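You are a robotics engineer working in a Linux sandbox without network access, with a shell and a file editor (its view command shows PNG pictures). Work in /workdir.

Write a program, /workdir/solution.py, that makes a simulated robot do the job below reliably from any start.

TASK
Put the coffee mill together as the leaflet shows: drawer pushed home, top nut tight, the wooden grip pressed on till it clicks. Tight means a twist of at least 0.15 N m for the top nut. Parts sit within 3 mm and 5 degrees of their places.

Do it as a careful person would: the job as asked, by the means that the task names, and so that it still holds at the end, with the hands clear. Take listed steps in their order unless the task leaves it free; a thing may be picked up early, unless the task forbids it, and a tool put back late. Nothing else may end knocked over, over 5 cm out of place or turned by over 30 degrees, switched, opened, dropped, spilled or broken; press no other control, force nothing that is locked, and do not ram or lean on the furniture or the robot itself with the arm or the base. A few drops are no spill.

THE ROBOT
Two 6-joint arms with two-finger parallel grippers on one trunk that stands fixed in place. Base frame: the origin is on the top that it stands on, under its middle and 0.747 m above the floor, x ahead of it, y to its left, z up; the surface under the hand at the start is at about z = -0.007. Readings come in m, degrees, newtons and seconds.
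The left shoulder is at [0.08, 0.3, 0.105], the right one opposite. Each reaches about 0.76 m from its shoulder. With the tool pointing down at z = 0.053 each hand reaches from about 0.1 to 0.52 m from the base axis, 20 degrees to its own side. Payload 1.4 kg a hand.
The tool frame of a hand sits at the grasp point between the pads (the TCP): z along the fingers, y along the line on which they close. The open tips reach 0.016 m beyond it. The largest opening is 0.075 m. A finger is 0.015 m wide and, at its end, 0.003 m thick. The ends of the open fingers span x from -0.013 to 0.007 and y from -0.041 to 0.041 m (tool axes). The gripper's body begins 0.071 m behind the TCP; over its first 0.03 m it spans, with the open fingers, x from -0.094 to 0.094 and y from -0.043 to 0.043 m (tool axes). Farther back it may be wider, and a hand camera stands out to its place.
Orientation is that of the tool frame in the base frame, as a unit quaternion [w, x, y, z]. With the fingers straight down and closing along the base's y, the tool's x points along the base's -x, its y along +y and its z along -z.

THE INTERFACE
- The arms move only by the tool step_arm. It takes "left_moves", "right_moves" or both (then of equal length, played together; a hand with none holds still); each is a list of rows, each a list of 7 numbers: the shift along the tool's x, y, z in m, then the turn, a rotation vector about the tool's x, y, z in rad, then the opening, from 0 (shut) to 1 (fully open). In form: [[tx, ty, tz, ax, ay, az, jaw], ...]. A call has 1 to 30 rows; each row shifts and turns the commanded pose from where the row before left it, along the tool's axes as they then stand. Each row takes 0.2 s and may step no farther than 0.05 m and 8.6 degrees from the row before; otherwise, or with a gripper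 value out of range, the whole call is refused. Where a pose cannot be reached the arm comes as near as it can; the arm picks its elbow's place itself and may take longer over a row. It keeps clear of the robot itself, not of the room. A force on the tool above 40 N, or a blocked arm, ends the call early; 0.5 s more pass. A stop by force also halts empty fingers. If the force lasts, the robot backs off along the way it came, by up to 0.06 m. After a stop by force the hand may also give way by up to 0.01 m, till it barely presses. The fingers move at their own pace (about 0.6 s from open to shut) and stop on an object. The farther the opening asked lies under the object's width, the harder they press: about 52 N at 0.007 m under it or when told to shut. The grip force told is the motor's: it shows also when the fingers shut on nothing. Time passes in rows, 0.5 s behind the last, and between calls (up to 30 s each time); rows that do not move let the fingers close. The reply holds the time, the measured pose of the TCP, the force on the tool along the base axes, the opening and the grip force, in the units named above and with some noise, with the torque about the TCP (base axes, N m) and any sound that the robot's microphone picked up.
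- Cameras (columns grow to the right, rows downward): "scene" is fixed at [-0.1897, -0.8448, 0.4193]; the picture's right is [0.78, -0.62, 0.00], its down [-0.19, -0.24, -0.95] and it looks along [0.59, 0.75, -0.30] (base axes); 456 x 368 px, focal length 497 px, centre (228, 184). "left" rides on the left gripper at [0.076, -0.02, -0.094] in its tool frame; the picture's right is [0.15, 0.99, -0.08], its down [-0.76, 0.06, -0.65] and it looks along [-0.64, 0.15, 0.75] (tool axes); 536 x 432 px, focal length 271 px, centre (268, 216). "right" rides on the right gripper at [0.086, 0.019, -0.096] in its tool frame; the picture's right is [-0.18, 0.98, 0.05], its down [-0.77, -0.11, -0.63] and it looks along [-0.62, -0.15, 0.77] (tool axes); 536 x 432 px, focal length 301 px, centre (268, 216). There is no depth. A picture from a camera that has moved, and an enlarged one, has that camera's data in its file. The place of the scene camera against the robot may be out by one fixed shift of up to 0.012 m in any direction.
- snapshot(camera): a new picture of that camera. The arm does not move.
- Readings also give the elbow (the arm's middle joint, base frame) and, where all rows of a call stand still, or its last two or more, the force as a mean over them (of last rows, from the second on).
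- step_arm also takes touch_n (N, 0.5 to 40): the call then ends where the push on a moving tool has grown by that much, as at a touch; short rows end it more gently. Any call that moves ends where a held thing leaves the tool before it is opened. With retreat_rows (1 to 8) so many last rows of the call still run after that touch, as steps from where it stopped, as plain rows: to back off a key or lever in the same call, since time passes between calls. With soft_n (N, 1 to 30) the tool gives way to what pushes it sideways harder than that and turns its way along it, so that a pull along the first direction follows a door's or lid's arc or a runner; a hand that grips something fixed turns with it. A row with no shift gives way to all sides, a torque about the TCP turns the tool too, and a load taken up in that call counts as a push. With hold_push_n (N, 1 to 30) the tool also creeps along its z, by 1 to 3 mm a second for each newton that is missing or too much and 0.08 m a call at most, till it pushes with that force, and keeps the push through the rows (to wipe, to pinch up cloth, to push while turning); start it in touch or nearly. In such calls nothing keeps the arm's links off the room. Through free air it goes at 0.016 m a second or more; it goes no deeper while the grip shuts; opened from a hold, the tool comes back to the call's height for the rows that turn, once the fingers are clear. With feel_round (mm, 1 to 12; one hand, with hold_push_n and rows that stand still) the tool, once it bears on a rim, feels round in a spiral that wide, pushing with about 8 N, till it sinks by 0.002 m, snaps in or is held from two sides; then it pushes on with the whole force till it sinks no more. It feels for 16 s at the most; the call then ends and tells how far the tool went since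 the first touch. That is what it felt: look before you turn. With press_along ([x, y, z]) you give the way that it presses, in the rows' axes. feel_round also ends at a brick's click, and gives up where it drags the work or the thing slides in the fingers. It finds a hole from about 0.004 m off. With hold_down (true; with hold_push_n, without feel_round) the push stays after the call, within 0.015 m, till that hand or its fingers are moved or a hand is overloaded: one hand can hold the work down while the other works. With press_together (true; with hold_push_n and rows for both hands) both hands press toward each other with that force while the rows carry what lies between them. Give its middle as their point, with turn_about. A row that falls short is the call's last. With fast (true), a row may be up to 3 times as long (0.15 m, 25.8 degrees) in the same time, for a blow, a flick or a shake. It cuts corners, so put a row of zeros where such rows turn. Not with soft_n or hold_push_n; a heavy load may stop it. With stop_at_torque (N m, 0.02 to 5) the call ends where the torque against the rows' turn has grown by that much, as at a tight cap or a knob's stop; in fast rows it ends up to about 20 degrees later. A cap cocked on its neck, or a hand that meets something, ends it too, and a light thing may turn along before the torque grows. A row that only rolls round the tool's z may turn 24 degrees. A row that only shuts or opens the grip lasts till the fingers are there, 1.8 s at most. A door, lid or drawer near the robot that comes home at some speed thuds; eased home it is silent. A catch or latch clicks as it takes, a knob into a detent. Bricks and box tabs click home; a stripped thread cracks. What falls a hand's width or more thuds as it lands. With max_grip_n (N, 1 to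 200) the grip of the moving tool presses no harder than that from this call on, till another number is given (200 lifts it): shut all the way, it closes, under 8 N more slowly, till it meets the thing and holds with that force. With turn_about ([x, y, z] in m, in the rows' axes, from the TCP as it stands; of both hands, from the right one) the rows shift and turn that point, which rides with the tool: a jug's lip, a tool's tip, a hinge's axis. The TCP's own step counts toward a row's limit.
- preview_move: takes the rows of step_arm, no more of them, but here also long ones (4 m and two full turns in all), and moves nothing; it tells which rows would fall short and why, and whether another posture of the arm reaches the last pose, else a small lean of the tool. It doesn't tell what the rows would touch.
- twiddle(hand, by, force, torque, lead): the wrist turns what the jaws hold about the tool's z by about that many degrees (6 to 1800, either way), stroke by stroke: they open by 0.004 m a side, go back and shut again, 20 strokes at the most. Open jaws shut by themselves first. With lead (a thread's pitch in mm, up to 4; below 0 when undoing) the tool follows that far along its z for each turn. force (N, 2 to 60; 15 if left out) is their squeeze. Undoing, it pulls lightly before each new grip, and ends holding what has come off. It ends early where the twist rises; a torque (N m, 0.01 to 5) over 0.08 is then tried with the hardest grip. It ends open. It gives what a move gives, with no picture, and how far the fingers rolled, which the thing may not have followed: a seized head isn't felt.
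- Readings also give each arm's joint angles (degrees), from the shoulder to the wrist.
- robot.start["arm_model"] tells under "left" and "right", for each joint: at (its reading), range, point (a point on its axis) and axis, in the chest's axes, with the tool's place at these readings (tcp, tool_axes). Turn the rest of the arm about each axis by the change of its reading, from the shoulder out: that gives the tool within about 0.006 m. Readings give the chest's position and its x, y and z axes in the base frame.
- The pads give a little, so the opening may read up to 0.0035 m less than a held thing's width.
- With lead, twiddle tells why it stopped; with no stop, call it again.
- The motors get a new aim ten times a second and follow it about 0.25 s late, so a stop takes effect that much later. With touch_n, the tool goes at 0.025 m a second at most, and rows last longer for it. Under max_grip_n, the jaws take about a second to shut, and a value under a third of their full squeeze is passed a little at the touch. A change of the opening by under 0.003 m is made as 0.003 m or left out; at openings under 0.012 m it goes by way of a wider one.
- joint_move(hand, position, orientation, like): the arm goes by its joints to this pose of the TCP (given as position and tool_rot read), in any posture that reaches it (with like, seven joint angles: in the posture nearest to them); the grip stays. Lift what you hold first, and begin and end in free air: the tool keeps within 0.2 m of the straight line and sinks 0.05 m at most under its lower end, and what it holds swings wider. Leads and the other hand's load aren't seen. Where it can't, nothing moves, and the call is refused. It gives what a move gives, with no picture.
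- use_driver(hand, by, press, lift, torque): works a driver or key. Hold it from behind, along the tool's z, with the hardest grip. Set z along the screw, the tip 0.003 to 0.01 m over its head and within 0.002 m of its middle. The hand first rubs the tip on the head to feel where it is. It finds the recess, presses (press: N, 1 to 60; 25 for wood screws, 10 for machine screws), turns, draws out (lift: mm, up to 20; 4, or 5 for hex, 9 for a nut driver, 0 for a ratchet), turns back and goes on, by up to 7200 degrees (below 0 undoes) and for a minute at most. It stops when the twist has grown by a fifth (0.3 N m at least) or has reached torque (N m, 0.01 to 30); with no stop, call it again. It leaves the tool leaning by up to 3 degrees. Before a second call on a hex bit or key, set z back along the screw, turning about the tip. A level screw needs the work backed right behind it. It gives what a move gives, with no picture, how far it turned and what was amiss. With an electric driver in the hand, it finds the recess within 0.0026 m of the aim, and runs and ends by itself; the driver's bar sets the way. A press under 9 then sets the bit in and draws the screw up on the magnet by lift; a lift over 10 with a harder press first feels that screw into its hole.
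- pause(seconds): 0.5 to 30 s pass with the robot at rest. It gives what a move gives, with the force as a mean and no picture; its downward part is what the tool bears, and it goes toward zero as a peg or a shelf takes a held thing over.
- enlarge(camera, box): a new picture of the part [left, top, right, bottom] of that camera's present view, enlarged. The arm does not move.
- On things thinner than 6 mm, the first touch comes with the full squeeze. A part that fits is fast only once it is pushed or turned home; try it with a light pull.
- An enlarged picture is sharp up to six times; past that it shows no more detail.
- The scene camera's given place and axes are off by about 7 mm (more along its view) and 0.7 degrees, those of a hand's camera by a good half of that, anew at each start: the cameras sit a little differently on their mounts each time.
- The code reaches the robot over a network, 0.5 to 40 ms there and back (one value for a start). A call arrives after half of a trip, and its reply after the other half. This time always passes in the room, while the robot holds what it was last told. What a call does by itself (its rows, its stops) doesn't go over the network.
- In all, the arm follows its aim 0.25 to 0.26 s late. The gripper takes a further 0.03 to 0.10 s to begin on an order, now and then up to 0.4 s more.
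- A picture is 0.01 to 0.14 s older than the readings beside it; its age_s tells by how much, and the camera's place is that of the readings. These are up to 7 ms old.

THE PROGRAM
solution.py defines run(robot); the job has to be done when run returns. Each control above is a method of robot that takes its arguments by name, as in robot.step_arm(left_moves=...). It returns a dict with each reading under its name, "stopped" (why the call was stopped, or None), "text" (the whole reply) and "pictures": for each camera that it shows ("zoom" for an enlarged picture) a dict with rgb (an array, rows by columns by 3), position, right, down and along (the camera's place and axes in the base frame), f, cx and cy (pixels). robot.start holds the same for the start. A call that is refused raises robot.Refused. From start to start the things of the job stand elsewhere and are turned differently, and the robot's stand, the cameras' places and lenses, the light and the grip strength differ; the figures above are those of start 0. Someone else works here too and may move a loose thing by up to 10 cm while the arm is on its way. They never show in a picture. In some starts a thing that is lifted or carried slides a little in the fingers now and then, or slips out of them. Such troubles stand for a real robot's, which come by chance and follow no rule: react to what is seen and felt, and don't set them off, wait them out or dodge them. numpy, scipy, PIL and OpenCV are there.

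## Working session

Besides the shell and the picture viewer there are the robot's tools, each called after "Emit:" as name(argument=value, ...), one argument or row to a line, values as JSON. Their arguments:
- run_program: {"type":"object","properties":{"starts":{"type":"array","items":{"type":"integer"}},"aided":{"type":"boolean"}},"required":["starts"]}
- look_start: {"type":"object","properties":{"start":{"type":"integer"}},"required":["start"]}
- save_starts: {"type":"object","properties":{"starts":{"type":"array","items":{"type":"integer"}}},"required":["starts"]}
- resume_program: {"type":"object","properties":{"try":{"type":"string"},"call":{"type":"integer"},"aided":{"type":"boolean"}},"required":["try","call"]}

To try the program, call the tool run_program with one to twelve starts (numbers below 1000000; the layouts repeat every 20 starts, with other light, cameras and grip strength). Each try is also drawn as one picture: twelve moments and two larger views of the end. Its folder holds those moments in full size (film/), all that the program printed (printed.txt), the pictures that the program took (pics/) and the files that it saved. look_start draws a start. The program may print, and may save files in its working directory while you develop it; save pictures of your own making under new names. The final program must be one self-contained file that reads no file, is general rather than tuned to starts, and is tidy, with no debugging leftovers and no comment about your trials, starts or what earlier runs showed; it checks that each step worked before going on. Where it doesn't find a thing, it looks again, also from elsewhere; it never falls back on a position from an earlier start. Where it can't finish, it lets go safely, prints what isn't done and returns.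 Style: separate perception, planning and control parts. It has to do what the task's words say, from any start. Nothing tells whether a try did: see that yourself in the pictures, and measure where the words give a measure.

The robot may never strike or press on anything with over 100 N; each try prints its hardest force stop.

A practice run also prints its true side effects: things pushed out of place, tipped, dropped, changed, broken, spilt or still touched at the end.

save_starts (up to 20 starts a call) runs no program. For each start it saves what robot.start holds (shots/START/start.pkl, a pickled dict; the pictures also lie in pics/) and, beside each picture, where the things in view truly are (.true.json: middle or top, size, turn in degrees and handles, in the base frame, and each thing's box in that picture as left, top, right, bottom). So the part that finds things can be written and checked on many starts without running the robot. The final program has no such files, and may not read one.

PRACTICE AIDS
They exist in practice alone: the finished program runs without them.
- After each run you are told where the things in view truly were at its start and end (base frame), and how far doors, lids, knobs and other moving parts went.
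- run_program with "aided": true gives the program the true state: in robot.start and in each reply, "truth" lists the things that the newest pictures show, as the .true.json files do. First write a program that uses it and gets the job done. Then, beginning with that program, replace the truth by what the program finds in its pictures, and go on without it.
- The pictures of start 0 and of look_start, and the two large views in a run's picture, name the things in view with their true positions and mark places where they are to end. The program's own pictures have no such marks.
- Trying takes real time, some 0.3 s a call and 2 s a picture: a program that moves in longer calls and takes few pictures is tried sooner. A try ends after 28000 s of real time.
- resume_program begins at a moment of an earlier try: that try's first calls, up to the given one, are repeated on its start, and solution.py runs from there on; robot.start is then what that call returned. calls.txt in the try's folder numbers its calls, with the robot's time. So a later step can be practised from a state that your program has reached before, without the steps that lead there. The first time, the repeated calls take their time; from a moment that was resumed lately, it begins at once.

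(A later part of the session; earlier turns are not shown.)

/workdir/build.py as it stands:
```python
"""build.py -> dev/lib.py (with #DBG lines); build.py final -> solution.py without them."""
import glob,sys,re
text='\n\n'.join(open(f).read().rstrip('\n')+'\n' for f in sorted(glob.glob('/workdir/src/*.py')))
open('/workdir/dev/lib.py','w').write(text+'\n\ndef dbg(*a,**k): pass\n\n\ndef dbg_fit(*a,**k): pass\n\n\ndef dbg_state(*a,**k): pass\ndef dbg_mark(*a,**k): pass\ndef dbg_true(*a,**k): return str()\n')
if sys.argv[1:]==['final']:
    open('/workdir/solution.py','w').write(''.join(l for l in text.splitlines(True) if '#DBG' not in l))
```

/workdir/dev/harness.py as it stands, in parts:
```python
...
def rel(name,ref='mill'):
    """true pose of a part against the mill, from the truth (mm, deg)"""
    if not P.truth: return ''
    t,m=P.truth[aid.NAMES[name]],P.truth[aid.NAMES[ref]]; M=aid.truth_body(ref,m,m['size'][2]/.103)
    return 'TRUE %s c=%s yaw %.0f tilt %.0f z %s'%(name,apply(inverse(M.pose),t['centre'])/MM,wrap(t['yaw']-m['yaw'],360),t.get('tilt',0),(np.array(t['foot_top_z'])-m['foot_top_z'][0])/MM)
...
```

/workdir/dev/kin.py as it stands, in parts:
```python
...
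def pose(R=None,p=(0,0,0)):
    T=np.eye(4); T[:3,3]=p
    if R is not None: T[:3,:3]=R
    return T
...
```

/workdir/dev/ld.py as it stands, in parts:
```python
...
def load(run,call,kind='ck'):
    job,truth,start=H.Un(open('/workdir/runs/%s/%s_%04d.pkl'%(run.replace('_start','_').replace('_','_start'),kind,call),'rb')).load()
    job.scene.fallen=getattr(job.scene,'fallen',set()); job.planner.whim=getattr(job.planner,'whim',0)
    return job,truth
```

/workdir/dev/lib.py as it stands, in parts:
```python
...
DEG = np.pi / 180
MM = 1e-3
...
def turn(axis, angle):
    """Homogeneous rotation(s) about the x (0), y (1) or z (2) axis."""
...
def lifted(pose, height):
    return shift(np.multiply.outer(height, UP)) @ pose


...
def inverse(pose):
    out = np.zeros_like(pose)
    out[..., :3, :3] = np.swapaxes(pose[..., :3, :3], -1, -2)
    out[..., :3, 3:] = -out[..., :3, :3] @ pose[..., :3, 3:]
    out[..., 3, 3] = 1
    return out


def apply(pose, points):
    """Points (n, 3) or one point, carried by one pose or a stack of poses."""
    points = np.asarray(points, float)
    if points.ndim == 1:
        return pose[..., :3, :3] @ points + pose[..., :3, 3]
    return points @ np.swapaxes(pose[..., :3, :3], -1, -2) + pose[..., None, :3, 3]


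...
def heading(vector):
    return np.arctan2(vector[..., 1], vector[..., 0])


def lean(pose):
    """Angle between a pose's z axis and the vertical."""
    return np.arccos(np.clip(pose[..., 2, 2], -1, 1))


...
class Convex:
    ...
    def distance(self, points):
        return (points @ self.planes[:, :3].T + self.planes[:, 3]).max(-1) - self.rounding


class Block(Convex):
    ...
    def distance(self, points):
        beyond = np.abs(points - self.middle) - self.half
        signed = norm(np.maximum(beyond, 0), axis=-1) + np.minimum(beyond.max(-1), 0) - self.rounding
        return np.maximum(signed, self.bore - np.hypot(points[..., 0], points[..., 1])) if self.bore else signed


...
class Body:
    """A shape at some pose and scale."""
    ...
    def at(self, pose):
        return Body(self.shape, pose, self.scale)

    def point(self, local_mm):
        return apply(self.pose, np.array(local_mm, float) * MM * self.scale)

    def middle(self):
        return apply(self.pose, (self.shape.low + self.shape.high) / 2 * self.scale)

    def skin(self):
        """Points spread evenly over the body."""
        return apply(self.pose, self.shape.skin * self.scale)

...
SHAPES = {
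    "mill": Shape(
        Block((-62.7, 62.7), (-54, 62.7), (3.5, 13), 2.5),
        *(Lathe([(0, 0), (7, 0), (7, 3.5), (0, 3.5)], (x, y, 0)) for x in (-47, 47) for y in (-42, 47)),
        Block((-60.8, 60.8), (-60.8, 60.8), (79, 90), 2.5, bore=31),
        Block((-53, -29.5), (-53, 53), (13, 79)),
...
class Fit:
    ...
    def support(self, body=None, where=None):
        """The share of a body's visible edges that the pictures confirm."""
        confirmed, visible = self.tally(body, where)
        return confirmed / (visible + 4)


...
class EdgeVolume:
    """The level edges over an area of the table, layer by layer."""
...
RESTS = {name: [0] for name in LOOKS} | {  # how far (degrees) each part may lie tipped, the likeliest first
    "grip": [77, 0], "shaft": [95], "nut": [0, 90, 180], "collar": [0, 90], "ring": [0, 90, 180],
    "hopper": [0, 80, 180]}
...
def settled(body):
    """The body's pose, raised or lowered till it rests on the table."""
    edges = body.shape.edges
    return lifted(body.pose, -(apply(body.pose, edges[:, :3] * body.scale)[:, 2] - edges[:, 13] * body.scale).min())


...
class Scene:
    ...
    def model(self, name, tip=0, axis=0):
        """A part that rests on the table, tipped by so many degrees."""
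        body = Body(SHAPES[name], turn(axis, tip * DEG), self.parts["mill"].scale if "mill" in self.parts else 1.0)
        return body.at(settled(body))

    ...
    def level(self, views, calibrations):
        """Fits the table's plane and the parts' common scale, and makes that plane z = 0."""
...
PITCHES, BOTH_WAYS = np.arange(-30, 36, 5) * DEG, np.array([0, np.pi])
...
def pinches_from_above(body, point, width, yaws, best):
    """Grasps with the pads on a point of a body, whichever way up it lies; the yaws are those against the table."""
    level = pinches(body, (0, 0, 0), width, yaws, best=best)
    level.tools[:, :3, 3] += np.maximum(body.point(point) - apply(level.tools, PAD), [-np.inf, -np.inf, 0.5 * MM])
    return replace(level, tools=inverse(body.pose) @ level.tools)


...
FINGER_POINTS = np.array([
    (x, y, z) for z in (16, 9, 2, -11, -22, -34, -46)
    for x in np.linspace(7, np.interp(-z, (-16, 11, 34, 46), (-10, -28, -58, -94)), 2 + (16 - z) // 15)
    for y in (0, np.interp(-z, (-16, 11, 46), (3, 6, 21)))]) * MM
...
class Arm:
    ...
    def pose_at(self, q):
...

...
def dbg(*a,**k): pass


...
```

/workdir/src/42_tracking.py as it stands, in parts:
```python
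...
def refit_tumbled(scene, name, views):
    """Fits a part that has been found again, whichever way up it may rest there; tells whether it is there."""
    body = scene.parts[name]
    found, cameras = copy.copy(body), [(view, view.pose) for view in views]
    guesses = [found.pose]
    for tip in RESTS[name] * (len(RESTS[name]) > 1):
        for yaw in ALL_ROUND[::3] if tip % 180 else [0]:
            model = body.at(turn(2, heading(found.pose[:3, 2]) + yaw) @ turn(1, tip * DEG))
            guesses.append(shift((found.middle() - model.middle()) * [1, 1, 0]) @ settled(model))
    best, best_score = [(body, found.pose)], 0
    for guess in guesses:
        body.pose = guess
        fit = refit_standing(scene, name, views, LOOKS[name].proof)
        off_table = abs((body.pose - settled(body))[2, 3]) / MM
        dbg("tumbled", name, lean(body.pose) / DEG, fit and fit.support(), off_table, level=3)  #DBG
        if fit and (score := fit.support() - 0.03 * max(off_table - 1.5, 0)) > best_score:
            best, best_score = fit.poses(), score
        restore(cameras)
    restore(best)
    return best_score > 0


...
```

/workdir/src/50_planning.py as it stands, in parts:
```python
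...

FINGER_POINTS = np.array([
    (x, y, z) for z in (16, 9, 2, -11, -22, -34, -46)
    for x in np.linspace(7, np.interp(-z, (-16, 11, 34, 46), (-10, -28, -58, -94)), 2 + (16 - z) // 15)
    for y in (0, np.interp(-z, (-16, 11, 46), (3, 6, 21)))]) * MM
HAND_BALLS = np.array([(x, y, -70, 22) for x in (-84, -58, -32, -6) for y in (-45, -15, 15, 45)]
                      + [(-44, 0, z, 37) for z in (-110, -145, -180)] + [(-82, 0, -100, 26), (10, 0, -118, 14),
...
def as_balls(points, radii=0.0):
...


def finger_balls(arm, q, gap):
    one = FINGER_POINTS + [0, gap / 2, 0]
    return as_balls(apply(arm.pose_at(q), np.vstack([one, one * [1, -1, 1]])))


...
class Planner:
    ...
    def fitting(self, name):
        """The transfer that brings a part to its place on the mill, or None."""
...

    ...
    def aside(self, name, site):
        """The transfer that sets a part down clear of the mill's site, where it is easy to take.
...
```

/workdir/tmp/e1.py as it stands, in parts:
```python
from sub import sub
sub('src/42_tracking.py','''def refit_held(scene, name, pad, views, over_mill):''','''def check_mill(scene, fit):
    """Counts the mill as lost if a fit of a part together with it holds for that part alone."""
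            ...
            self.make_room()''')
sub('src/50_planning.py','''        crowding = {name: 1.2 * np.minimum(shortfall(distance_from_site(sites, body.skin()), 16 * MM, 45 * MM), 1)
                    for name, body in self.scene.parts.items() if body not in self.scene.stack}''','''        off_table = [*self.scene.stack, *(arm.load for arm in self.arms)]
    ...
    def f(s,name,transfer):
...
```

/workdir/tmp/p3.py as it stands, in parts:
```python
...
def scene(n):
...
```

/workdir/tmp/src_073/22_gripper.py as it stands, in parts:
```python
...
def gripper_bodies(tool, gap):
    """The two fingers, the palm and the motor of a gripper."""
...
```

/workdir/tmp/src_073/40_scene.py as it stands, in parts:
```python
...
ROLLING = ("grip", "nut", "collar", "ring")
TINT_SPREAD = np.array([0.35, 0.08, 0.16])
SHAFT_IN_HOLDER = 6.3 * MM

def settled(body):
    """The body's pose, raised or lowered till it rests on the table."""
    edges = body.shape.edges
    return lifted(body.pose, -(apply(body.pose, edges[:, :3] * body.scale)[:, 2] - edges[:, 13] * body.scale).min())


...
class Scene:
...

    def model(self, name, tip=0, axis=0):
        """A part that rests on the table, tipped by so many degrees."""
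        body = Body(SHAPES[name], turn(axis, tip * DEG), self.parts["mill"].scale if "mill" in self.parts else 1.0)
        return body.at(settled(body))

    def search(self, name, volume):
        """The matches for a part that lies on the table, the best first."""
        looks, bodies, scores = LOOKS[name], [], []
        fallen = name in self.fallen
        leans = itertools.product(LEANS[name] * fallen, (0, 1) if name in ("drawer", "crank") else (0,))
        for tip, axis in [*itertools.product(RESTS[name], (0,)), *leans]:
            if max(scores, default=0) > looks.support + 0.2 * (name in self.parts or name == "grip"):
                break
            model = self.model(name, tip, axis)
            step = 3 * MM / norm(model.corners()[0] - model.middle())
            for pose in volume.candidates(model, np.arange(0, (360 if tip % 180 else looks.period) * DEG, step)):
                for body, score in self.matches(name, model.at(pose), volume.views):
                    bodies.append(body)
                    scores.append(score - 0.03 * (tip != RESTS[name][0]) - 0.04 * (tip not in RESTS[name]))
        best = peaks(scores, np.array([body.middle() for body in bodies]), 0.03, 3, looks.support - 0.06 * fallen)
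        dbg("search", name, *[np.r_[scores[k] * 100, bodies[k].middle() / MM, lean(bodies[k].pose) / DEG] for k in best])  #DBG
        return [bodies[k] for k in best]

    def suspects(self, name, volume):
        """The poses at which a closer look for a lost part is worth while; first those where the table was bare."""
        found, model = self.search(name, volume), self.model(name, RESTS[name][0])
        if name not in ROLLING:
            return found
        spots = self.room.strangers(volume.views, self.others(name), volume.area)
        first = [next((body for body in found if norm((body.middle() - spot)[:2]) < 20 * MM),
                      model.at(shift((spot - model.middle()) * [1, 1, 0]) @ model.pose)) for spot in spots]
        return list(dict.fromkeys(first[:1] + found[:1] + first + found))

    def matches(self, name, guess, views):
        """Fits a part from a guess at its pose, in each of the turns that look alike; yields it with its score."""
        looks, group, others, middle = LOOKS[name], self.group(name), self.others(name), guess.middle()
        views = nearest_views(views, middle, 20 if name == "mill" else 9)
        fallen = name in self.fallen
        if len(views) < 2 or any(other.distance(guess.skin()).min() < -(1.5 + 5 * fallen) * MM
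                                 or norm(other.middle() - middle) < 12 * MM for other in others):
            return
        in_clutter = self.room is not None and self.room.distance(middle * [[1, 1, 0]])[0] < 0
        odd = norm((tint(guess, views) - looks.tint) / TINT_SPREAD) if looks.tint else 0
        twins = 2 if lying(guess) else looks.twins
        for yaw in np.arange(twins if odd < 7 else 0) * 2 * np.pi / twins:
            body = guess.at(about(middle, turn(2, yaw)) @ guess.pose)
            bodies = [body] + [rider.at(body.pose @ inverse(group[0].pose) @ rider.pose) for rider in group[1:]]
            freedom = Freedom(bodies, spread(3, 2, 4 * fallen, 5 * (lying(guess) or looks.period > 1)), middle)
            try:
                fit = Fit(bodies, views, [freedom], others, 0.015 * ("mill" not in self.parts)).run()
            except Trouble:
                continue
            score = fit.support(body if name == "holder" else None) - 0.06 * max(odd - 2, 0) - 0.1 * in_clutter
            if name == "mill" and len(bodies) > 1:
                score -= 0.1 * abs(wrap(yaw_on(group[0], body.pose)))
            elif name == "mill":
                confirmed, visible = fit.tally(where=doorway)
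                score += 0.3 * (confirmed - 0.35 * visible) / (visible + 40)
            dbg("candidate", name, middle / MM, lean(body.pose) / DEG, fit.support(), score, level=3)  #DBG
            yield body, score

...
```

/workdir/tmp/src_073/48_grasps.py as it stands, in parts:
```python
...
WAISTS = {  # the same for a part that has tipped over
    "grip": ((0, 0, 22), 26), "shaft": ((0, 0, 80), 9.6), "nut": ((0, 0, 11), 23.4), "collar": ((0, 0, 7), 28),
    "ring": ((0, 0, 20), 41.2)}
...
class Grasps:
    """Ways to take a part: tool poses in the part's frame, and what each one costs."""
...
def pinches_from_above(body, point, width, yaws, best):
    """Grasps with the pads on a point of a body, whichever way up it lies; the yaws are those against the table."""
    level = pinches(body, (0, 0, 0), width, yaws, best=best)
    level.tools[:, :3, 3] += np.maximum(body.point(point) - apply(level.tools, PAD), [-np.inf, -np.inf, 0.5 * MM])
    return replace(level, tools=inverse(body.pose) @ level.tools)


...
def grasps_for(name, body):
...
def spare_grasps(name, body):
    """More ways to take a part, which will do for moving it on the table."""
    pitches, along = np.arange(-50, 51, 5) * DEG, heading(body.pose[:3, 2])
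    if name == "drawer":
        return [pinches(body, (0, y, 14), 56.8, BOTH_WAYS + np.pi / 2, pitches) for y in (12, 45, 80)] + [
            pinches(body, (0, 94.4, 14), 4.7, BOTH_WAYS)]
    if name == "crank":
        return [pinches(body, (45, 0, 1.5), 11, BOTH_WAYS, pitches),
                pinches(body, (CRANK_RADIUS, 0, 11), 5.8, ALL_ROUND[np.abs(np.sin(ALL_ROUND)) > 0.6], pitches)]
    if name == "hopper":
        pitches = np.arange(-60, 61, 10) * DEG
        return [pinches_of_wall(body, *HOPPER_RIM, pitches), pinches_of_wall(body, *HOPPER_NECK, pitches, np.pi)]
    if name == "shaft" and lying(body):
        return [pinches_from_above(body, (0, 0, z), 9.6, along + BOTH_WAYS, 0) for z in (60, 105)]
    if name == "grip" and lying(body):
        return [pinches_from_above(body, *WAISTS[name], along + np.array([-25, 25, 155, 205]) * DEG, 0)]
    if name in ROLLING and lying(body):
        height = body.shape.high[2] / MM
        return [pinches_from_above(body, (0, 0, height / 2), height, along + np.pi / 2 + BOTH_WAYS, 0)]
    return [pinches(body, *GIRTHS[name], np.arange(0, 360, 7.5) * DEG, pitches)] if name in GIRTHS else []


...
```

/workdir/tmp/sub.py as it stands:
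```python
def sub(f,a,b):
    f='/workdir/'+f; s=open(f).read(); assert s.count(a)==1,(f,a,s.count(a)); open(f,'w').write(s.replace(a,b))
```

View /workdir/tmp/m.png

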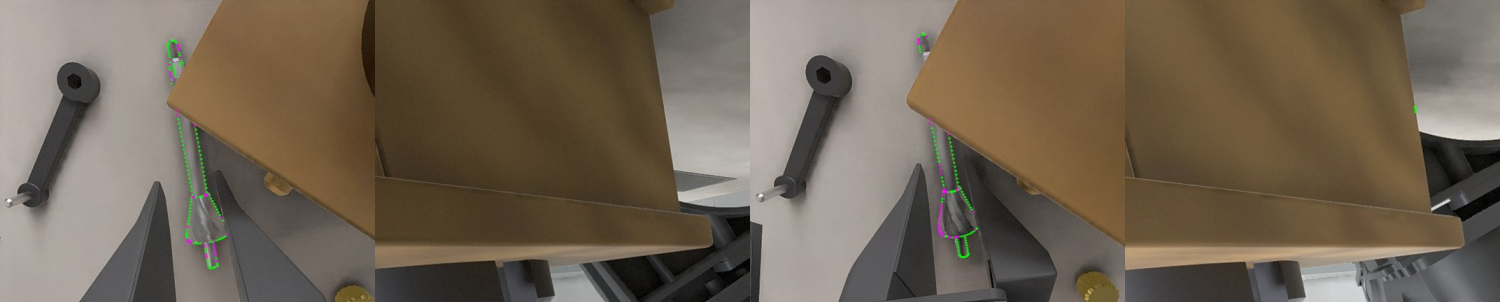

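```bash
cd /workdir && cat src/21_shapes.py src/22_gripper.py && cat > tmp/s4.py <<'E'
from ld import *
lib.dbg=lambda *a,**k:None
job,truth=load('072_172',505)
b=job.parts['shaft']
for z in (60,80,86,92,105):
    g=pinches_from_above(b,(0,0,z),9.6,heading(b.pose[:3,2])+BOTH_WAYS[:1],-25*DEG)
    one=FINGER_POINTS+[0,g.width/2,0]; pts=np.vstack([one,one*[1,-1,1]])
    d=[b.distance(apply(b.pose@t,pts)).min()/MM for t in g.tools]
    d2=[min(f.distance(b.skin()).min() for f in gripper_bodies(b.pose@t,g.width)[:2])/MM for t in g.tools]
    print(z,np.array(d)[:8],np.array(d2)[:8])
E
./py tmp/s4.py; grep -h "take shaft" runs/0[4567]*/log.txt | awk '$6>1.5' | cut -c1-40 | tr '\n' ';'; grep -l "search shaft.* 9[45]" runs/*/log.txt
```

```text
SHAPES = {
    "mill": Shape(
        Block((-62.7, 62.7), (-54, 62.7), (3.5, 13), 2.5),
        *(Lathe([(0, 0), (7, 0), (7, 3.5), (0, 3.5)], (x, y, 0)) for x in (-47, 47) for y in (-42, 47)),
        Block((-60.8, 60.8), (-60.8, 60.8), (79, 90), 2.5, bore=31),
        Block((-53, -29.5), (-53, 53), (13, 79)),
        Block((29.5, 53), (-53, 53), (13, 79)),
        Block((-29.5, 29.5), (-53, -44), (49, 79)),
        Block((-29.5, 29.5), (44, 53), (13, 79)),
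        Lathe([(16, 79), (32, 79), (32, 90), (29.3, 90), (29.3, 101), (27.4, 103), (22.1, 103), (21, 101.9),
               (21, 90), (16, 90)], slot=4.5),
        Block((-29.5, 29.5), (-8, 8), (58, 68), bore=5.5),
        Lathe([(3.9, 58), (7, 58), (7, 68), (3.9, 68)])),
    "drawer": Shape(
        Block((-28.5, 28.5), (0, 7.3), (0, 34.7)),
        *(prism([(23.8 * side, 7.3), (28.3 * side, 7.3), (28.3 * side, 91), (26.3 * side, 96.8),
                 (23.8 * side, 96.8)], (0, 32.8)) for side in (1, -1)),
        Block((-23.8, 23.8), (92.1, 96.8), (0, 31)),
        Block((-23.8, 23.8), (7.3, 92.1), (0, 3.8)),
        Lathe([(0, 0), (3.2, 0), (3.2, 5), (7.4, 9.6), (7.4, 14.4), (4.5, 17.4), (0, 17.4)], (0, 0, 18.5), np.pi / 2)),
    "holder": Shape(Block((-28.6, 28.6), (-28.6, 28.6), (0, 24.7), 1.5)),
    "shaft": Shape(
        Lathe([(0, 0), (3, 0), (3, 20.7), (13.2, 20.7), (13.2, 24), (5.6, 47.6), (4.8, 47.6), (4.8, 118.5),
               (0, 118.5)]),
        Convex(hexagon(7.6, (118.5, 127.4)) + hexagon(5.5, (129.9,))),
        Lathe([(0, 129.9), (2.9, 129.9), (2.9, 138.4), (1.9, 140), (0, 140)])),
    "ring": Shape(
        Lathe([(15, 0), (20.6, 0), (20.6, 21), (17.6, 21), (12.9, 2.6)]),
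        Block((20, 27.5), (-2.6, 2.6), (3, 11)),
        Block((-27.5, -20), (-2.6, 2.6), (3, 11))),
    "hopper": Shape(
        Lathe([(30.3, 0), (33.7, 0), (33.7, 22.7), (39.1, 33), (42, 46), (42.9, 61), (40.8, 61), (40, 46), (37.1, 34),
               (30.3, 23)]),
        Lathe([(5.4, 39), (9.9, 39), (9.9, 50), (5.4, 50)])),
    "lid": Shape(Lathe([(5.5, 5.8), (37, 5.8), (37, 0), (39.5, 0), (39.5, 5.8), (43.7, 5.8), (43.7, 8.7), (11.4, 8.7),
                        (11.4, 22), (5.5, 22)])),
    "collar": Shape(Lathe([(5.2, 0), (14, 0), (14, 10.7), (6.3, 10.7), (5.2, 9.6)])),
    "crank": Shape(
        Lathe([(4.2, 0), (10.5, 0), (10.5, 11.2), (4.2, 11.2)]),
        Block((9, 74), (-5.5, 5.5), (0.3, 7.3), 0.8),
        Lathe([(0, 0), (8.3, 0), (8.3, 8.1), (2.9, 8.1), (2.9, 25.7), (1.8, 27.5), (0, 27.5)], (80.2, 0, 0))),
    "nut": Shape(Lathe([(0, 11), (3.1, 11), (3.1, 1), (4.1, 0), (7.6, 0), (7.6, 3.7), (11.7, 6), (11.7, 15.8),
                        (10.1, 18.1), (0, 18.1)])),
    "grip": Shape(Lathe([(0, 0), (8.5, 0), (8.1, 6), (11.5, 14), (12.9, 19.5), (13, 26), (10.2, 31.5), (5.2, 34.4),
                         (0, 34.4)])),
}
ROUND = ("hopper", "lid", "collar", "nut")  # parts that look the same from every side
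FINGER_SECTIONS = [  # tool z, then the ranges of x and of y from the pad outward (mm)
    (16, (-3, 5.8), (0, 2.7)), (-11, (-28, 7), (0.9, 6)), (-34, (-58, 7), (1.6, 16)), (-54, (-94, 7), (2.2, 23))]
FINGERS = [Shape(*(Convex([(x, sign * y, z) for z, xs, ys in pair for x in xs for y in ys])
                   for pair in itertools.pairwise(FINGER_SECTIONS))) for sign in (1, -1)]
PALM = Shape(Block((-98, 10), (-62, 62), (-86, -54)))
MOTOR = Shape(Lathe([(0, -195), (29, -195), (29, -86), (0, -86)], (-44, 0, 0)))
FULL_GAP = 75 * MM
TIP = 16 * MM  # how far the fingers reach beyond the TCP


def gripper_bodies(tool, gap):
    """The two fingers, the palm and the motor of a gripper."""
    fingers = [Body(shape, tool @ shift([0, sign * gap / 2, 0])) for shape, sign in zip(FINGERS, (1, -1))]
    return fingers + [Body(PALM, tool), Body(MOTOR, tool)]
60 [-5.6 -5.  -3.2 -3.1 -2.8 -2.  -1.2 -1.4] [-1.7 -1.1 -1.2 -0.9  0.4  0.4  0.4  0.4]
80 [-4.3 -1.   0.   0.2  0.3  0.2  0.1  0.1] [-0.8 -0.4  0.2  0.2  0.2  0.2  0.3  0.2]
86 [-2.1  0.1  0.   0.1  0.1  0.1  0.   0.2] [-0.7  0.3  0.4  0.4  0.4  0.5  0.5  0.5]
92 [-0.4  0.2  0.1  0.   0.   0.   0.   0.4] [-0.6  0.4  0.4  0.   0.2  0.5  0.5  0.5]
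105 [-0.2  0.1  0.   0.   0.   0.1  0.2  0.9] [-0.4  0.2  0.3  0.3  0.2  0.2  0.2  0.1]
459 737s take shaft right 2.14 [  18.2  ;490 808s take shaft right 2.29 [ 20.   1;618 1012s take shaft right 4.81 [ 19.8  ;273 420s take shaft right 6.69 [32.3 53.;453 689s take shaft right 1.69 [ 34.8  3;410 563s take shaft right 8.75 [ 74.4  5;447 618s take shaft right 1.85 [-31.   -;421 723s take shaft right 1.83 [ 14.   2;339 535s take shaft left 6.74 [-21.4  44;492 824s take shaft right 5.09 [ 25.    ;509 844s take shaft right 5.48 [ 22.3   ;619 1019s take shaft right 5.73 [ 22.6  ;244 365s take shaft right 4.46 [ 31.   2;runs/039_start5/log.txt
runs/039_start6/log.txt
runs/054_start131/log.txt
runs/054_start132/log.txt
runs/054_start133/log.txt
runs/054_start134/log.txt
runs/068_start163/log.txt
runs/072_start169/log.txt
runs/072_start170/log.txt
runs/072_start172/log.txt
```

```bash
cd /workdir && cat > tmp/e3.py <<'E'
from sub import sub
sub('src/48_grasps.py','''    """Grasps with the pads on a point of a body, whichever way up it lies; the yaws are those against the table."""
''','''    """Grasps in which only the pads touch a body, whichever way up it lies; the yaws are those against the table."""
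''')
sub('src/48_grasps.py','''    return replace(level, tools=inverse(body.pose) @ level.tools)
''','''    fouled = [body.distance(apply(tool, finger_points(level.width))).min() < -0.6 * MM for tool in level.tools]
    return Grasps(inverse(body.pose) @ level.tools, np.where(fouled, np.inf, level.costs), level.width)
''')
sub('src/48_grasps.py','"shaft": ((0, 0, 80), 9.6)','"shaft": ((0, 0, 86), 9.6)')
FP='''FINGER_POINTS = np.array([
    (x, y, z) for z in (16, 9, 2, -11, -22, -34, -46)
    for x in np.linspace(7, np.interp(-z, (-16, 11, 34, 46), (-10, -28, -58, -94)), 2 + (16 - z) // 15)
    for y in (0, np.interp(-z, (-16, 11, 46), (3, 6, 21)))]) * MM
'''
sub('src/50_planning.py',FP,'')
sub('src/22_gripper.py','PALM = ',FP+'PALM = ')
sub('src/22_gripper.py','def gripper_bodies(','''def finger_points(gap):
    """Points all over both fingers, in the tool frame."""
    one = FINGER_POINTS + [0, gap / 2, 0]
    return np.vstack([one, one * [1, -1, 1]])


def gripper_bodies(''')
sub('src/50_planning.py','''    one = FINGER_POINTS + [0, gap / 2, 0]
    return as_balls(apply(arm.pose_at(q), np.vstack([one, one * [1, -1, 1]])))
''','''    return as_balls(apply(arm.pose_at(q), finger_points(gap)))
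''')
E
./py tmp/e3.py; python3 build.py; cat > tmp/s5.py <<'E'
from ld import *
lib.dbg=lambda *a,**k:None
job,truth=load('072_172',505)
for n in ('grip','nut','collar','ring','shaft'):
    for tip in RESTS[n]:
      for roll in ((0,45,90) if n=='ring' else (0,)):
        if tip==0: continue
        b=job.scene.model(n,tip); b.pose=b.pose@turn(2,roll*DEG); b.pose=settled(b)
        print(n,tip,roll,[('%d/%d'%(np.isfinite(g.costs).sum(),len(g.costs))) for g in [grasps_for(n,b),*spare_grasps(n,b)]])
t=job.planner.fitting('shaft'); print(t and t.cost); t=job.planner.aside('shaft',job.parts['mill'].pose); print(t and t.cost)
E
./py tmp/s5.py; cat src/34_search.py
```

```text
grip 77 0 ['28/28', '10/56']
nut 90 0 ['28/28', '28/28']
nut 180 0 ['336/336', '1008/1008']
collar 90 0 ['28/28', '28/28']
ring 90 0 ['23/28', '13/28']
ring 90 45 ['28/28', '14/28']
ring 90 90 ['28/28', '14/28']
ring 180 0 ['272/336', '1008/1008']
ring 180 45 ['272/336', '1008/1008']
ring 180 90 ['272/336', '1008/1008']
shaft 95 0 ['27/28', '18/28', '27/28']
None
None
# ---------------------------------------------------------------------------
# Perception: searching the table
#
# All pictures are projected onto level planes. An edge that truly lies in such
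# a plane falls on the same place from everywhere, so it stands out in their mean.
# ---------------------------------------------------------------------------

CELL, LAYER = 2.5 * MM, 4 * MM
WORK_AREA = np.array([[-0.1, -0.75], [0.75, 0.75]])


def ground_cells(area, cell):
    return np.stack(np.meshgrid(*(np.arange(low, high, cell) for low, high in area.T), 0, indexing="ij"), -1)[:, :, 0]


def edges_from_above(view, reach=1.5, size=401):
    """A picture's edges as a camera that looks straight down would see them.

    Per pixel: the edge's merit times the cosine and the sine of twice its angle, and a weight that is in both.
    """
    if "from above" not in view.cache:
        slopes = np.linspace(-reach, reach, size)
        rays = np.stack(np.meshgrid(slopes, slopes, -1, indexing="ij"), -1)[:, :, 0]
        pixels, _ = view.project(view.pose[:3, 3] + rays)
        xx, xy, yy = sample(gradients(view), pixels).transpose(2, 0, 1)
        u, v = (np.gradient(pixels, axis=0) + 1j * np.gradient(pixels, axis=1)).transpose(2, 0, 1)
        strength = np.maximum(np.sqrt(np.hypot(xx - yy, 2 * xy)) - 1.5, 0)
        weight = (sample(view.open_area(), pixels) == 255) / (rays ** 2).sum(-1)
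        edge = np.exp(1j * np.angle(xx * u * u + 2 * xy * u * v + yy * v * v)) * strength / (strength + 3) * weight
        view.cache["from above"] = np.dstack([edge.real, edge.imag, weight]).astype(np.float32)
    return view.cache["from above"], (size - 1) / (2 * reach)


class EdgeVolume:
    """The level edges over an area of the table, layer by layer."""

    def __init__(self, views, area):
        self.views, self.area, self.cells, self.layers = views, area, ground_cells(area, CELL), {}

    def projected(self, view, height):
        """A picture's edges, as if they all lay at one height."""
        edges, focal = edges_from_above(view)
        focal /= max(view.pose[2, 3] - height, 0.02)
        warp = np.c_[np.eye(2) * CELL * focal, (self.cells[0, 0] - view.pose[:3, 3])[1::-1] * focal + len(edges) // 2]
        return cv2.warpAffine(edges, warp, self.cells.shape[1::-1], flags=cv2.INTER_LINEAR | cv2.WARP_INVERSE_MAP)

    def layer(self, index):
        if index not in self.layers:
            total = sum(self.projected(view, index * LAYER) for view in self.views)
            self.layers[index] = cv2.GaussianBlur(total[..., :2] / (total[..., 2:] + 0.3), (0, 0), 0.6)
        return self.layers[index]

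    def candidates(self, body, yaws, count=14):
        """The likeliest poses for a body that rests on the face on which it rests now."""
        middle = body.middle() * [1, 1, 0]
        points, tangents = level_edges(body)
        border = int(norm((points - middle)[:, :2], axis=1).max() / CELL) + 2
        heights, which = np.unique(np.round(points[:, 2] / LAYER).astype(int), return_inverse=True)
        volume = np.pad([self.layer(k).view(np.complex64)[..., 0] for k in heights], [(0, 0)] + [(border, border)] * 2)
        width = volume.shape[2]
        inner = np.arange(volume[0].size).reshape(-1, width)[border:-border, border:-border].ravel()
        best, best_yaw = np.zeros(len(inner)), np.zeros(len(inner))
        for yaw in yaws:
            steps = np.round(apply(turn(2, yaw), points - middle)[:, :2] / CELL).astype(int)
            offsets = which * volume[0].size + steps @ [width, 1]
            factors = np.exp(-2j * (heading(tangents) + yaw + np.pi / 2)).astype(np.complex64)
            live, score = inner, np.zeros(len(inner), np.float32)
            for summed, (offset, factor) in enumerate(zip(offsets, factors), 1):
                score += (volume.take(live + offset) * factor).real
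                if summed in (12, 40):
                    live, score = live[score > 0.07 * summed], score[score > 0.07 * summed]
            at = np.searchsorted(inner, live)
            best_yaw[at[score > best[at]]] = yaw
            best[at] = np.maximum(best[at], score)
        cells = self.cells.reshape(-1, 3)
        return [shift(cells[k]) @ turn(2, best_yaw[k]) @ shift(-middle) @ body.pose
                for k in peaks(best, cells, border * CELL, count, 0.55 * best.max())]


def peaks(scores, places, spacing, count, least):
    """The indices of the highest scores at places that lie apart."""
    chosen, scores = [], np.array(scores, float)
    while len(chosen) < count and scores.max(initial=0) > least:
        chosen.append(scores.argmax())
        scores[norm(places - places[chosen[-1]], axis=1) < spacing] = 0
    return chosen


def level_edges(body, count=160):
    """Points and tangents on a body's level edges, drawn by how well they show from above."""
    edges = moved_edges(body.pose, body.shape.edges * np.r_[[body.scale] * 3, [1] * 11])
    edges = edges[np.abs(edges[:, 5]) < 0.35]
    points = edges[:, :3] + (edges[:, 13:] + 0.3 * MM) * unit(edges[:, 6:9] + edges[:, 9:12])
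    weights = np.zeros(len(edges))
    for sight in apply(turn(2, np.arange(8) * np.pi / 4 + 0.1), [0.3, 0, 0.7]):
        first, second = edges[:, 6:9] @ sight > 0, edges[:, 9:12] @ sight > 0
        shows = (first != second) + 0.4 * (first & second & (edges[:, 12] > 0) & (edges[:, 13] == 0))
        weights += shows * ~body.hides(points, body.pose[:3, 3] + sight)
    pick = np.searchsorted(np.cumsum(weights) / weights.sum(), (np.arange(count) + 0.5) / count)
    pick = np.random.default_rng(0).permutation(pick)
    return points[pick], edges[pick, 3:6]


def nearest_views(views, point, count=10):
    showing = [view for view in views if sample(view.open_area(), view.project([[point]])[0])[0, 0] == 255]
    return sorted(showing, key=lambda view: norm(view.pose[:3, 3] - point))[:count]


def tint(body, views):
    """A body's brightness, redness and yellowness against the table around it, as log ratios."""
    middle = body.middle()
    inner = middle + 0.6 * (body.skin() - middle)
    around = middle * [1, 1, 0] + apply(turn(2, ALL_ROUND), [norm(body.corners()[0] - middle) + 15 * MM, 0, 0])
    colours = [[np.median(sample(view.rgb, view.project(points[None])[0])[0], axis=0) + 5.0
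                for points in (inner, around)] for view in views]
    red, green, blue = np.median([np.log(own / table) for own, table in colours], axis=0)
    return np.array([green, red - green, green - blue])
```

```bash
cd /workdir && cat > tmp/e4.py <<'E'
from sub import sub
sub('src/48_grasps.py','.min() < -0.6 * MM for tool in level.tools]','.min() < -2 * MM for tool in level.tools]')
sub('src/48_grasps.py','''        return [pinches_from_above(body, (0, 0, z), 9.6, along + BOTH_WAYS, 0) for z in (60, 105)]
''','''        return [pinches_from_above(body, (0, 0, z), width, along + BOTH_WAYS, 0)
                for z, width in ((22, 26.4), (66, 9.6), (105, 9.6))]
''')
E
./py tmp/e4.py; python3 build.py; ./py tmp/s5.py; cat > tmp/s6.py <<'E'
from ld import *
import time
lib.dbg=lambda *a,**k:None
for run,name in (('072_170','ring'),('072_171','collar'),('072_174','shaft')):
    fs=sorted(glob.glob('/workdir/runs/%s/vol_*.pkl'%run.replace('_','_start')))
    for f in fs:
        job,truth=load(run,int(f[-8:-4]),'vol')
        if name in job.scene.lost and isinstance(job.volume,EdgeVolume) and len(job.volume.views)<=6:
            class P: pass
            P.truth=truth; H.P=P
            print(f[-12:],H.rel(name),len(job.volume.views),job.volume.area.ravel()/MM,job.parts['mill'].pose[:3,3]/MM)
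E
./py tmp/s6.py
```

```text
grip 77 0 ['28/28', '50/56']
nut 90 0 ['28/28', '28/28']
nut 180 0 ['336/336', '1008/1008']
collar 90 0 ['28/28', '28/28']
ring 90 0 ['26/28', '13/28']
ring 90 45 ['28/28', '14/28']
ring 90 90 ['28/28', '14/28']
ring 180 0 ['324/336', '1008/1008']
ring 180 45 ['324/336', '1008/1008']
ring 180 90 ['324/336', '1008/1008']
shaft 95 0 ['27/28', '28/28', '25/28', '28/28']
None
4.3042906713317794
vol_0376.pkl TRUE ring c=[ 38.2 -38.7 100.5] yaw 1 tilt 0 z [ 89. 110.] 6 [  53.5 -151.1  453.5  248.9] [253.8  46.1   2. ]
vol_0510.pkl TRUE ring c=[ 38.2 -38.7 100.5] yaw 1 tilt 0 z [ 89. 110.] 6 [  53.5 -151.1  453.5  248.9] [253.8  46.1   2. ]
vol_0707.pkl TRUE collar c=[  7.1 -30.9 155.5] yaw 54 tilt 0 z [151. 162.] 6 [  81.2 -205.   481.2  195. ] [285.5   1.    1.1]
vol_0824.pkl TRUE collar c=[  7.1 -30.9 155.5] yaw 54 tilt 0 z [151. 162.] 6 [  81.2 -205.   481.2  195. ] [285.5   1.    1.1]
vol_0292.pkl TRUE shaft c=[ 14.9  43.3 118. ] yaw 147 tilt 71 z [ 78. 158.] 6 [  80.5 -192.7  480.5  207.3] [282.2   3.3   1.6]
vol_0408.pkl TRUE shaft c=[ 14.9  43.3 118. ] yaw 147 tilt 71 z [ 78. 158.] 6 [  80.5 -192.7  480.5  207.3] [282.2   3.3   1.6]
vol_0522.pkl TRUE shaft c=[ 14.9  43.3 118. ] yaw 147 tilt 71 z [ 78. 158.] 6 [  80.5 -192.7  480.5  207.3] [282.2   3.3   1.6]
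```

```bash
cd /workdir && cat > tmp/e5.py <<'E'
from sub import sub
sub('src/40_scene.py','''TINT_SPREAD =''','''LEDGES = {"mill": 90, "lid": 8.7}  # the heights (mm) of the flat tops on which these may come to rest
TINT_SPREAD =''')
sub('src/40_scene.py','''def settled(body):
    """The body's pose, raised or lowered till it rests on the table."""
    edges = body.shape.edges
    return lifted(body.pose, -(apply(body.pose, edges[:, :3] * body.scale)[:, 2] - edges[:, 13] * body.scale).min())
''','''def settled(body, floor=0.0):
    """The body's pose, raised or lowered till it rests on the table, or at some other height."""
    edges = body.shape.edges * body.scale
    return lifted(body.pose, floor - (apply(body.pose, edges[:, :3])[:, 2] - edges[:, 13]).min())
''')
sub('src/40_scene.py','''    def model(self, name, tip=0, axis=0):
        """A part that rests on the table, tipped by so many degrees."""
        body = Body(SHAPES[name], turn(axis, tip * DEG), self.parts["mill"].scale if "mill" in self.parts else 1.0)
        return body.at(settled(body))

    def search(self, name, volume):
        """The matches for a part that lies on the table, the best first."""''','''    def ledges(self):
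        return [self.parts[name].point((0, 0, top))[2] for name, top in LEDGES.items()
                if self.parts.get(name) in self.stack]

    def model(self, name, tip=0, axis=0, floor=0.0):
        """A part at rest, tipped by so many degrees."""
        body = Body(SHAPES[name], turn(axis, tip * DEG), self.parts["mill"].scale if "mill" in self.parts else 1.0)
        return body.at(settled(body, floor))

    def search(self, name, volume, floor=0.0):
        """The matches for a part that lies on the table, or on a ledge at some height; the best first."""''')
sub('src/40_scene.py','model = self.model(name, tip, axis)','model = self.model(name, tip, axis, floor)')
sub('src/40_scene.py','''        return list(dict.fromkeys(first[:1] + found[:1] + first + found))
''','''        perched = [body for ledge in self.ledges() for body in self.search(
            name, EdgeVolume(volume.views, self.stack[0].pose[:2, 3] + [[-0.06], [0.06]]), ledge)[:1]]
        return list(dict.fromkeys(first[:1] + found[:1] + perched + first + found))
''')
sub('src/42_tracking.py','''    guesses = [found.pose]
''','''    guesses, floor = [found.pose], max([0, *(ledge for ledge in scene.ledges() if ledge < found.middle()[2])])
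''')
sub('src/42_tracking.py','@ settled(model))','@ settled(model, floor))')
sub('src/42_tracking.py','''        off_table = abs((body.pose - settled(body))[2, 3]) / MM
        dbg("tumbled", name, lean(body.pose) / DEG, fit and fit.support(), off_table, level=3)  #DBG
        if fit and (score := fit.support() - 0.03 * max(off_table - 1.5, 0)) > best_score:''','''        off_floor = abs((body.pose - settled(body, floor))[2, 3]) / MM
        dbg("tumbled", name, lean(body.pose) / DEG, fit and fit.support(), off_floor, level=3)  #DBG
        if fit and (score := fit.support() - 0.03 * max(off_floor - 1.5, 0)) > best_score:''')
sub('src/40_scene.py','/ TINT_SPREAD) if looks.tint else 0','/ TINT_SPREAD) if looks.tint and middle[2] < 0.06 else 0')
E
./py tmp/e5.py; python3 build.py; cat > tmp/s7.py <<'E'
from ld import *
import time
lib.dbg=lambda *a,**k:print('  ',*a) if a[0]=='search' else None
cases=[('072_170',376),('072_170',510),('072_171',707),('072_171',824)]
for f in sorted(glob.glob('/workdir/runs/0[67]*/vol_*.pkl')):
    run=f.split('/')[-2]; 
    if len(cases)>13: break
    try: job,truth=load(run,int(f[-8:-4]),'vol')
    except Exception as e: continue
    if isinstance(job.volume,EdgeVolume) and len(job.volume.views)<=6 and job.scene.lost&set(ROLLING): cases.append((run,int(f[-8:-4])))
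for run,n in cases:
    job,truth=load(run,n,'vol')
    for name in job.scene.lost&set(ROLLING):
        t=time.time(); print(run,n,name,'true',np.array(truth[H.aid.NAMES[name]]['centre'])/MM)
        s=job.scene.suspects(name,job.volume); print('  ',len(s),'%.1fs'%(time.time()-t))
E
./py tmp/s7.py | sed -E 's/  */ /g' | cut -c1-150
```

```text
072_170 376 ring true [255. -13. 98.]
 search ring [ 28.9 308. 33.5 9.1 1. ]
 search ring [ 57.2 253.9 -7.7 101.5 2.6]
 3 8.5s
072_170 510 ring true [255. -13. 98.]
 search ring [ 46.6 212.7 38.2 10.2 8.5] [ 34.6 313. 71. 22.2 62.2]
 search ring [ 66.5 254.3 -7.8 101.7 1.2] [ 28.4 248.8 47.3 100.4 10.1]
 4 7.1s
072_171 707 collar true [274. -21. 152.]
 search collar
 search collar [ 54.5 312.3 -8. 102.4 87.6] [ 48.7 264.3 4.3 97.7 40.1]
 search collar [ 67.4 262.2 -21.8 156.9 1.2]
 2 10.2s
072_171 824 collar true [274. -21. 152.]
 search collar
 search collar [ 55. 300.3 -14.4 94.3 0.5] [ 51.5 268.7 17.7 103.3 91.4]
 search collar [ 67.9 262.2 -21.5 157.1 1.3]
 2 10.2s
060_start140 100 ring true [233. 64. 3.]
 search ring [ 62. 232.3 67.3 12.1 1.2]
 search ring [ 33.2 407.7 -76.3 98.7 7.7]
 3 2.2s
060_start140 355 ring true [137. -84. 3.]
 search ring [ 50.9 135.3 -80.5 9.4 2.6]
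 search ring
 2 8.1s
060_start141 460 collar true [ 9. -111. -1.]
 search collar [ 52.7 21.2 -111.1 1.4 1.2]
 search collar [ 41.3 238.4 -0.3 104.7 55. ] [ 39.3 266.8 -17.3 102.9 88.9] [ 38.4 266.6 19.9 99.9 15.5]
 search collar
 2 5.8s
062_start151 263 ring true [ 313. -285. 6.]
 search ring [ 58. 300.7 -286.1 11. 0.8]
 search ring
 2 0.6s
068_start162 273 ring true [ 378. -298. 2.]
 search ring [ 59.9 371.4 -297.8 10.9 2.9]
 search ring [ 38.4 284.1 -15. 96.3 5.1]
 3 2.4s
068_start163 857 nut true [ 409. -222. 2.]
 search nut [ 87.6 406. -215. 9.9 1.7]
 search nut [ 50.6 317. -2.7 103.3 58.1] [ 42.4 300.5 -28.7 100.1 1.6]
 search nut
 3 3.9s
069_start165 878 grip true [276. 136. 3.]
 search grip [ 67.9 270.4 133.9 12.2 74.5]
 search grip [ 65.2 335.5 -40.3 102. 99.8] [ 49.8 283.1 4.6 99.3 77.8]
 search grip
 3 5.6s
069_start166 1054 grip true [ 169. -157. 11.]
 search grip [ 68. 167.4 -154. 12.9 78.1]
 search grip [ 76.4 261.9 -14.4 102.7 3.8] [ 58.1 245.4 14.4 102.4 75.3]
 search grip
 3 3.1s
069_start168 982 grip true [ 295. -143. 9.]
 search grip [ 74.2 305. -138.3 11. 74.1]
 search grip
 search grip
 1 3.6s
072_start169 518 ring true [ 331. -472. 21.]
 search ring [ 29.2 177.1 -191.4 8.5 5.3]
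 search ring
 3 10.2s
```

```bash
cd /workdir && cat > tmp/e6.py <<'E'
from sub import sub
sub('src/40_scene.py','''LEDGES = {"mill": 90, "lid": 8.7}  # the heights (mm) of the flat tops on which these may come to rest
''','''LEDGES = {"mill": (90, 41), "lid": (8.7, 19)}  # mm; how high these may rest on the mill, and how near to its shaft
''')
sub('src/40_scene.py','''        return [self.parts[name].point((0, 0, top))[2] for name, top in LEDGES.items()
                if self.parts.get(name) in self.stack]
''','''        return {self.parts[name].point((0, 0, height))[2]: radius * MM for name, (height, radius) in LEDGES.items()
                if self.parts.get(name) in self.stack}
''')
sub('src/40_scene.py','''        perched = [body for ledge in self.ledges() for body in self.search(
            name, EdgeVolume(volume.views, self.stack[0].pose[:2, 3] + [[-0.06], [0.06]]), ledge)[:1]]
        return list(dict.fromkeys(first[:1] + found[:1] + perched + first + found))
''','''        perched = []
        for height, radius in self.ledges().items():
            axis = self.parts["mill"].pose[:2, 3]
            some = self.search(name, EdgeVolume(volume.views, axis + [[-0.06], [0.06]]), height)
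            perched += [body for body in some if norm(body.middle()[:2] - axis) > radius][:1]
        return list(dict.fromkeys(first[:1] + found[:1] + perched + first + found))
''')
E
./py tmp/e6.py; python3 build.py; grep -h "MARK" runs/072_start17{0,1,2}/log.txt | awk '$1>340' | tr '\n' ';'; ./st "resume=[('072_start170',352),('072_start171',683),('072_start172',505)], attempts=5, until='XX'"
```

```text
354 485s MARK put the ring on;487 810s MARK put the ring on;523 948s MARK put the ring on;413 613s MARK put the ring on;438 648s MARK put the ring on;525 814s MARK put the hopper on;567 857s MARK put the lid on;589 886s MARK put the lid on;663 996s MARK put the collar on;685 1031s MARK put the collar on;803 1243s MARK put the collar on;920 1455s MARK put the collar on;428 671s MARK push the drawer home;446 706s MARK put the shaft on;466 731s MARK put the shaft on;505 837s MARK put the shaft on;522 854s MARK put the shaft on;
```

```bash
cd /workdir && ./st "resume=('072_start170',354), attempts=5, until='hopper'"
```

```text
(no output)
```

Emit:
resume_program(
  try="072_start170",
  call=354,
  aided=true,
)

```text
start 170: the program ran to its end; ended at 717 s after 106 calls; force stops 0; side effects: none; picture: runs/076_start170/film.png
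truly, at the start (base frame, m): mill body middle [0.222, -0.033, 0.049], turned 34.0 degrees; mill drawer middle [0.437, 0.103, 0.015], turned 75.0 degrees; burr shaft middle [0.407, -0.221, 0.073], turned -177.0 degrees; ring burr middle [0.247, -0.257, 0.008], turned -39.0 degrees; copper hopper middle [0.355, 0.269, 0.028], turned -8.0 degrees; hopper lid middle [0.412, -0.047, 0.009], turned -59.0 degrees; thrust collar middle [0.372, -0.435, 0.003], turned -170.0 degrees; crank middle [0.439, -0.388, 0.011], turned -129.0 degrees; top nut middle [0.372, -0.104, 0.007], turned 168.0 degrees; crank grip middle [0.413, -0.132, 0.01], turned 70.0 degrees; tube cap middle [0.432, 0.357, 0.006], turned -91.0 degrees; tube cap middle [0.357, 0.357, 0.006], turned -75.0 degrees; burr holder middle [0.407, -0.221, 0.01], turned -68.0 degrees; tube cap middle [0.513, 0.337, 0.006], turned -83.0 degrees; tube cap middle [0.302, 0.424, 0.006], turned -69.0 degrees; tube cap middle [0.458, 0.444, 0.006], turned -105.0 degrees
truly, at the end (base frame, m): mill body middle [0.257, 0.042, 0.049], turned -46.0 degrees; mill drawer middle [0.247, 0.033, 0.027], turned -46.0 degrees; burr shaft middle [0.256, 0.041, 0.127], turned -137.0 degrees; ring burr middle [0.256, 0.041, 0.098], turned -46.0 degrees; copper hopper middle [0.355, 0.269, 0.028], turned -8.0 degrees; hopper lid middle [0.412, -0.047, 0.009], turned -59.0 degrees; thrust collar middle [0.372, -0.435, 0.003], turned -170.0 degrees; crank middle [0.439, -0.388, 0.011], turned -129.0 degrees; top nut middle [0.372, -0.104, 0.007], turned 168.0 degrees; crank grip middle [0.413, -0.132, 0.01], turned 70.0 degrees; tube cap middle [0.245, 0.333, 0.006], turned -80.0 degrees; tube cap middle [0.234, 0.419, 0.006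], turned -124.0 degrees; tube cap middle [0.357, 0.357, 0.006], turned -75.0 degrees; burr holder middle [0.411, -0.22, 0.01], turned -68.0 degrees; tube cap middle [0.302, 0.424, 0.006], turned -69.0 degrees; tube cap middle [0.432, 0.357, 0.006], turned -91.0 degrees
460 calls 262s
```

```bash
cd /workdir; ./st "resume=('072_start171',685), attempts=5, until='crank'"
```

```text
(no output)
```

Emit:
resume_program(
  try="072_start171",
  call=685,
  aided=true,
)

```text
start 171: the program ran to its end; ended at 1141 s after 68 calls; force stops 0; side effects: none; picture: runs/077_start171/film.png
truly, at the start (base frame, m): mill body middle [0.446, 0.024, 0.047], turned 155.0 degrees; mill drawer middle [0.217, 0.274, 0.013], turned -37.0 degrees; burr shaft middle [0.47, -0.125, 0.071], turned -91.0 degrees; ring burr middle [0.363, -0.354, 0.006], turned 98.0 degrees; copper hopper middle [0.199, 0.118, 0.026], turned -112.0 degrees; hopper lid middle [0.412, 0.177, 0.007], turned 100.0 degrees; thrust collar middle [0.366, -0.21, 0.001], turned 42.0 degrees; crank middle [0.614, -0.268, 0.01], turned 85.0 degrees; top nut middle [0.424, -0.177, 0.005], turned 110.0 degrees; crank grip middle [0.319, -0.123, 0.008], turned 59.0 degrees; tube cap middle [0.353, 0.347, 0.005], turned -66.0 degrees; tube cap middle [0.416, 0.406, 0.005], turned -103.0 degrees; tube cap middle [0.476, 0.425, 0.005], turned -71.0 degrees; burr holder middle [0.47, -0.125, 0.008], turned -92.0 degrees; tube cap middle [0.337, 0.492, 0.005], turned -117.0 degrees; tube cap middle [0.397, 0.516, 0.005], turned -103.0 degrees
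truly, at the end (base frame, m): mill body middle [0.298, 0.001, 0.047], turned -60.0 degrees; mill drawer middle [0.286, -0.006, 0.025], turned -60.0 degrees; burr shaft middle [0.297, 0.0, 0.123], turned 71.0 degrees; copper hopper middle [0.297, 0.0, 0.114], turned -95.0 degrees; hopper lid middle [0.298, -0.001, 0.149], turned -42.0 degrees; thrust collar middle [0.298, 0.0, 0.166], turned -21.0 degrees; crank middle [0.614, -0.268, 0.01], turned 85.0 degrees; top nut middle [0.424, -0.177, 0.005], turned 110.0 degrees; crank grip middle [0.319, -0.123, 0.008], turned 59.0 degrees; burr holder middle [0.473, -0.125, 0.008], turned -93.0 degrees; leaflet middle [0.64, 0.045, 0.121], turned -82.0 degrees; tube cap middle [0.353, 0.347, 0.005], turned -66.0 degrees; tube cap middle [0.416, 0.406, 0.005], turned -103.0 degrees; tube cap middle [0.476, 0.425, 0.005], turned -71.0 degrees; tube cap middle [0.235, 0.399, 0.005], turned -32.0 degrees; tube cap middle [0.337, 0.492, 0.005], turned -117.0 degrees
753 calls 119s
```

```bash
cd /workdir && ./st "resume=('072_start172',466), attempts=5, until='ring'"
```

```text
(no output)
```

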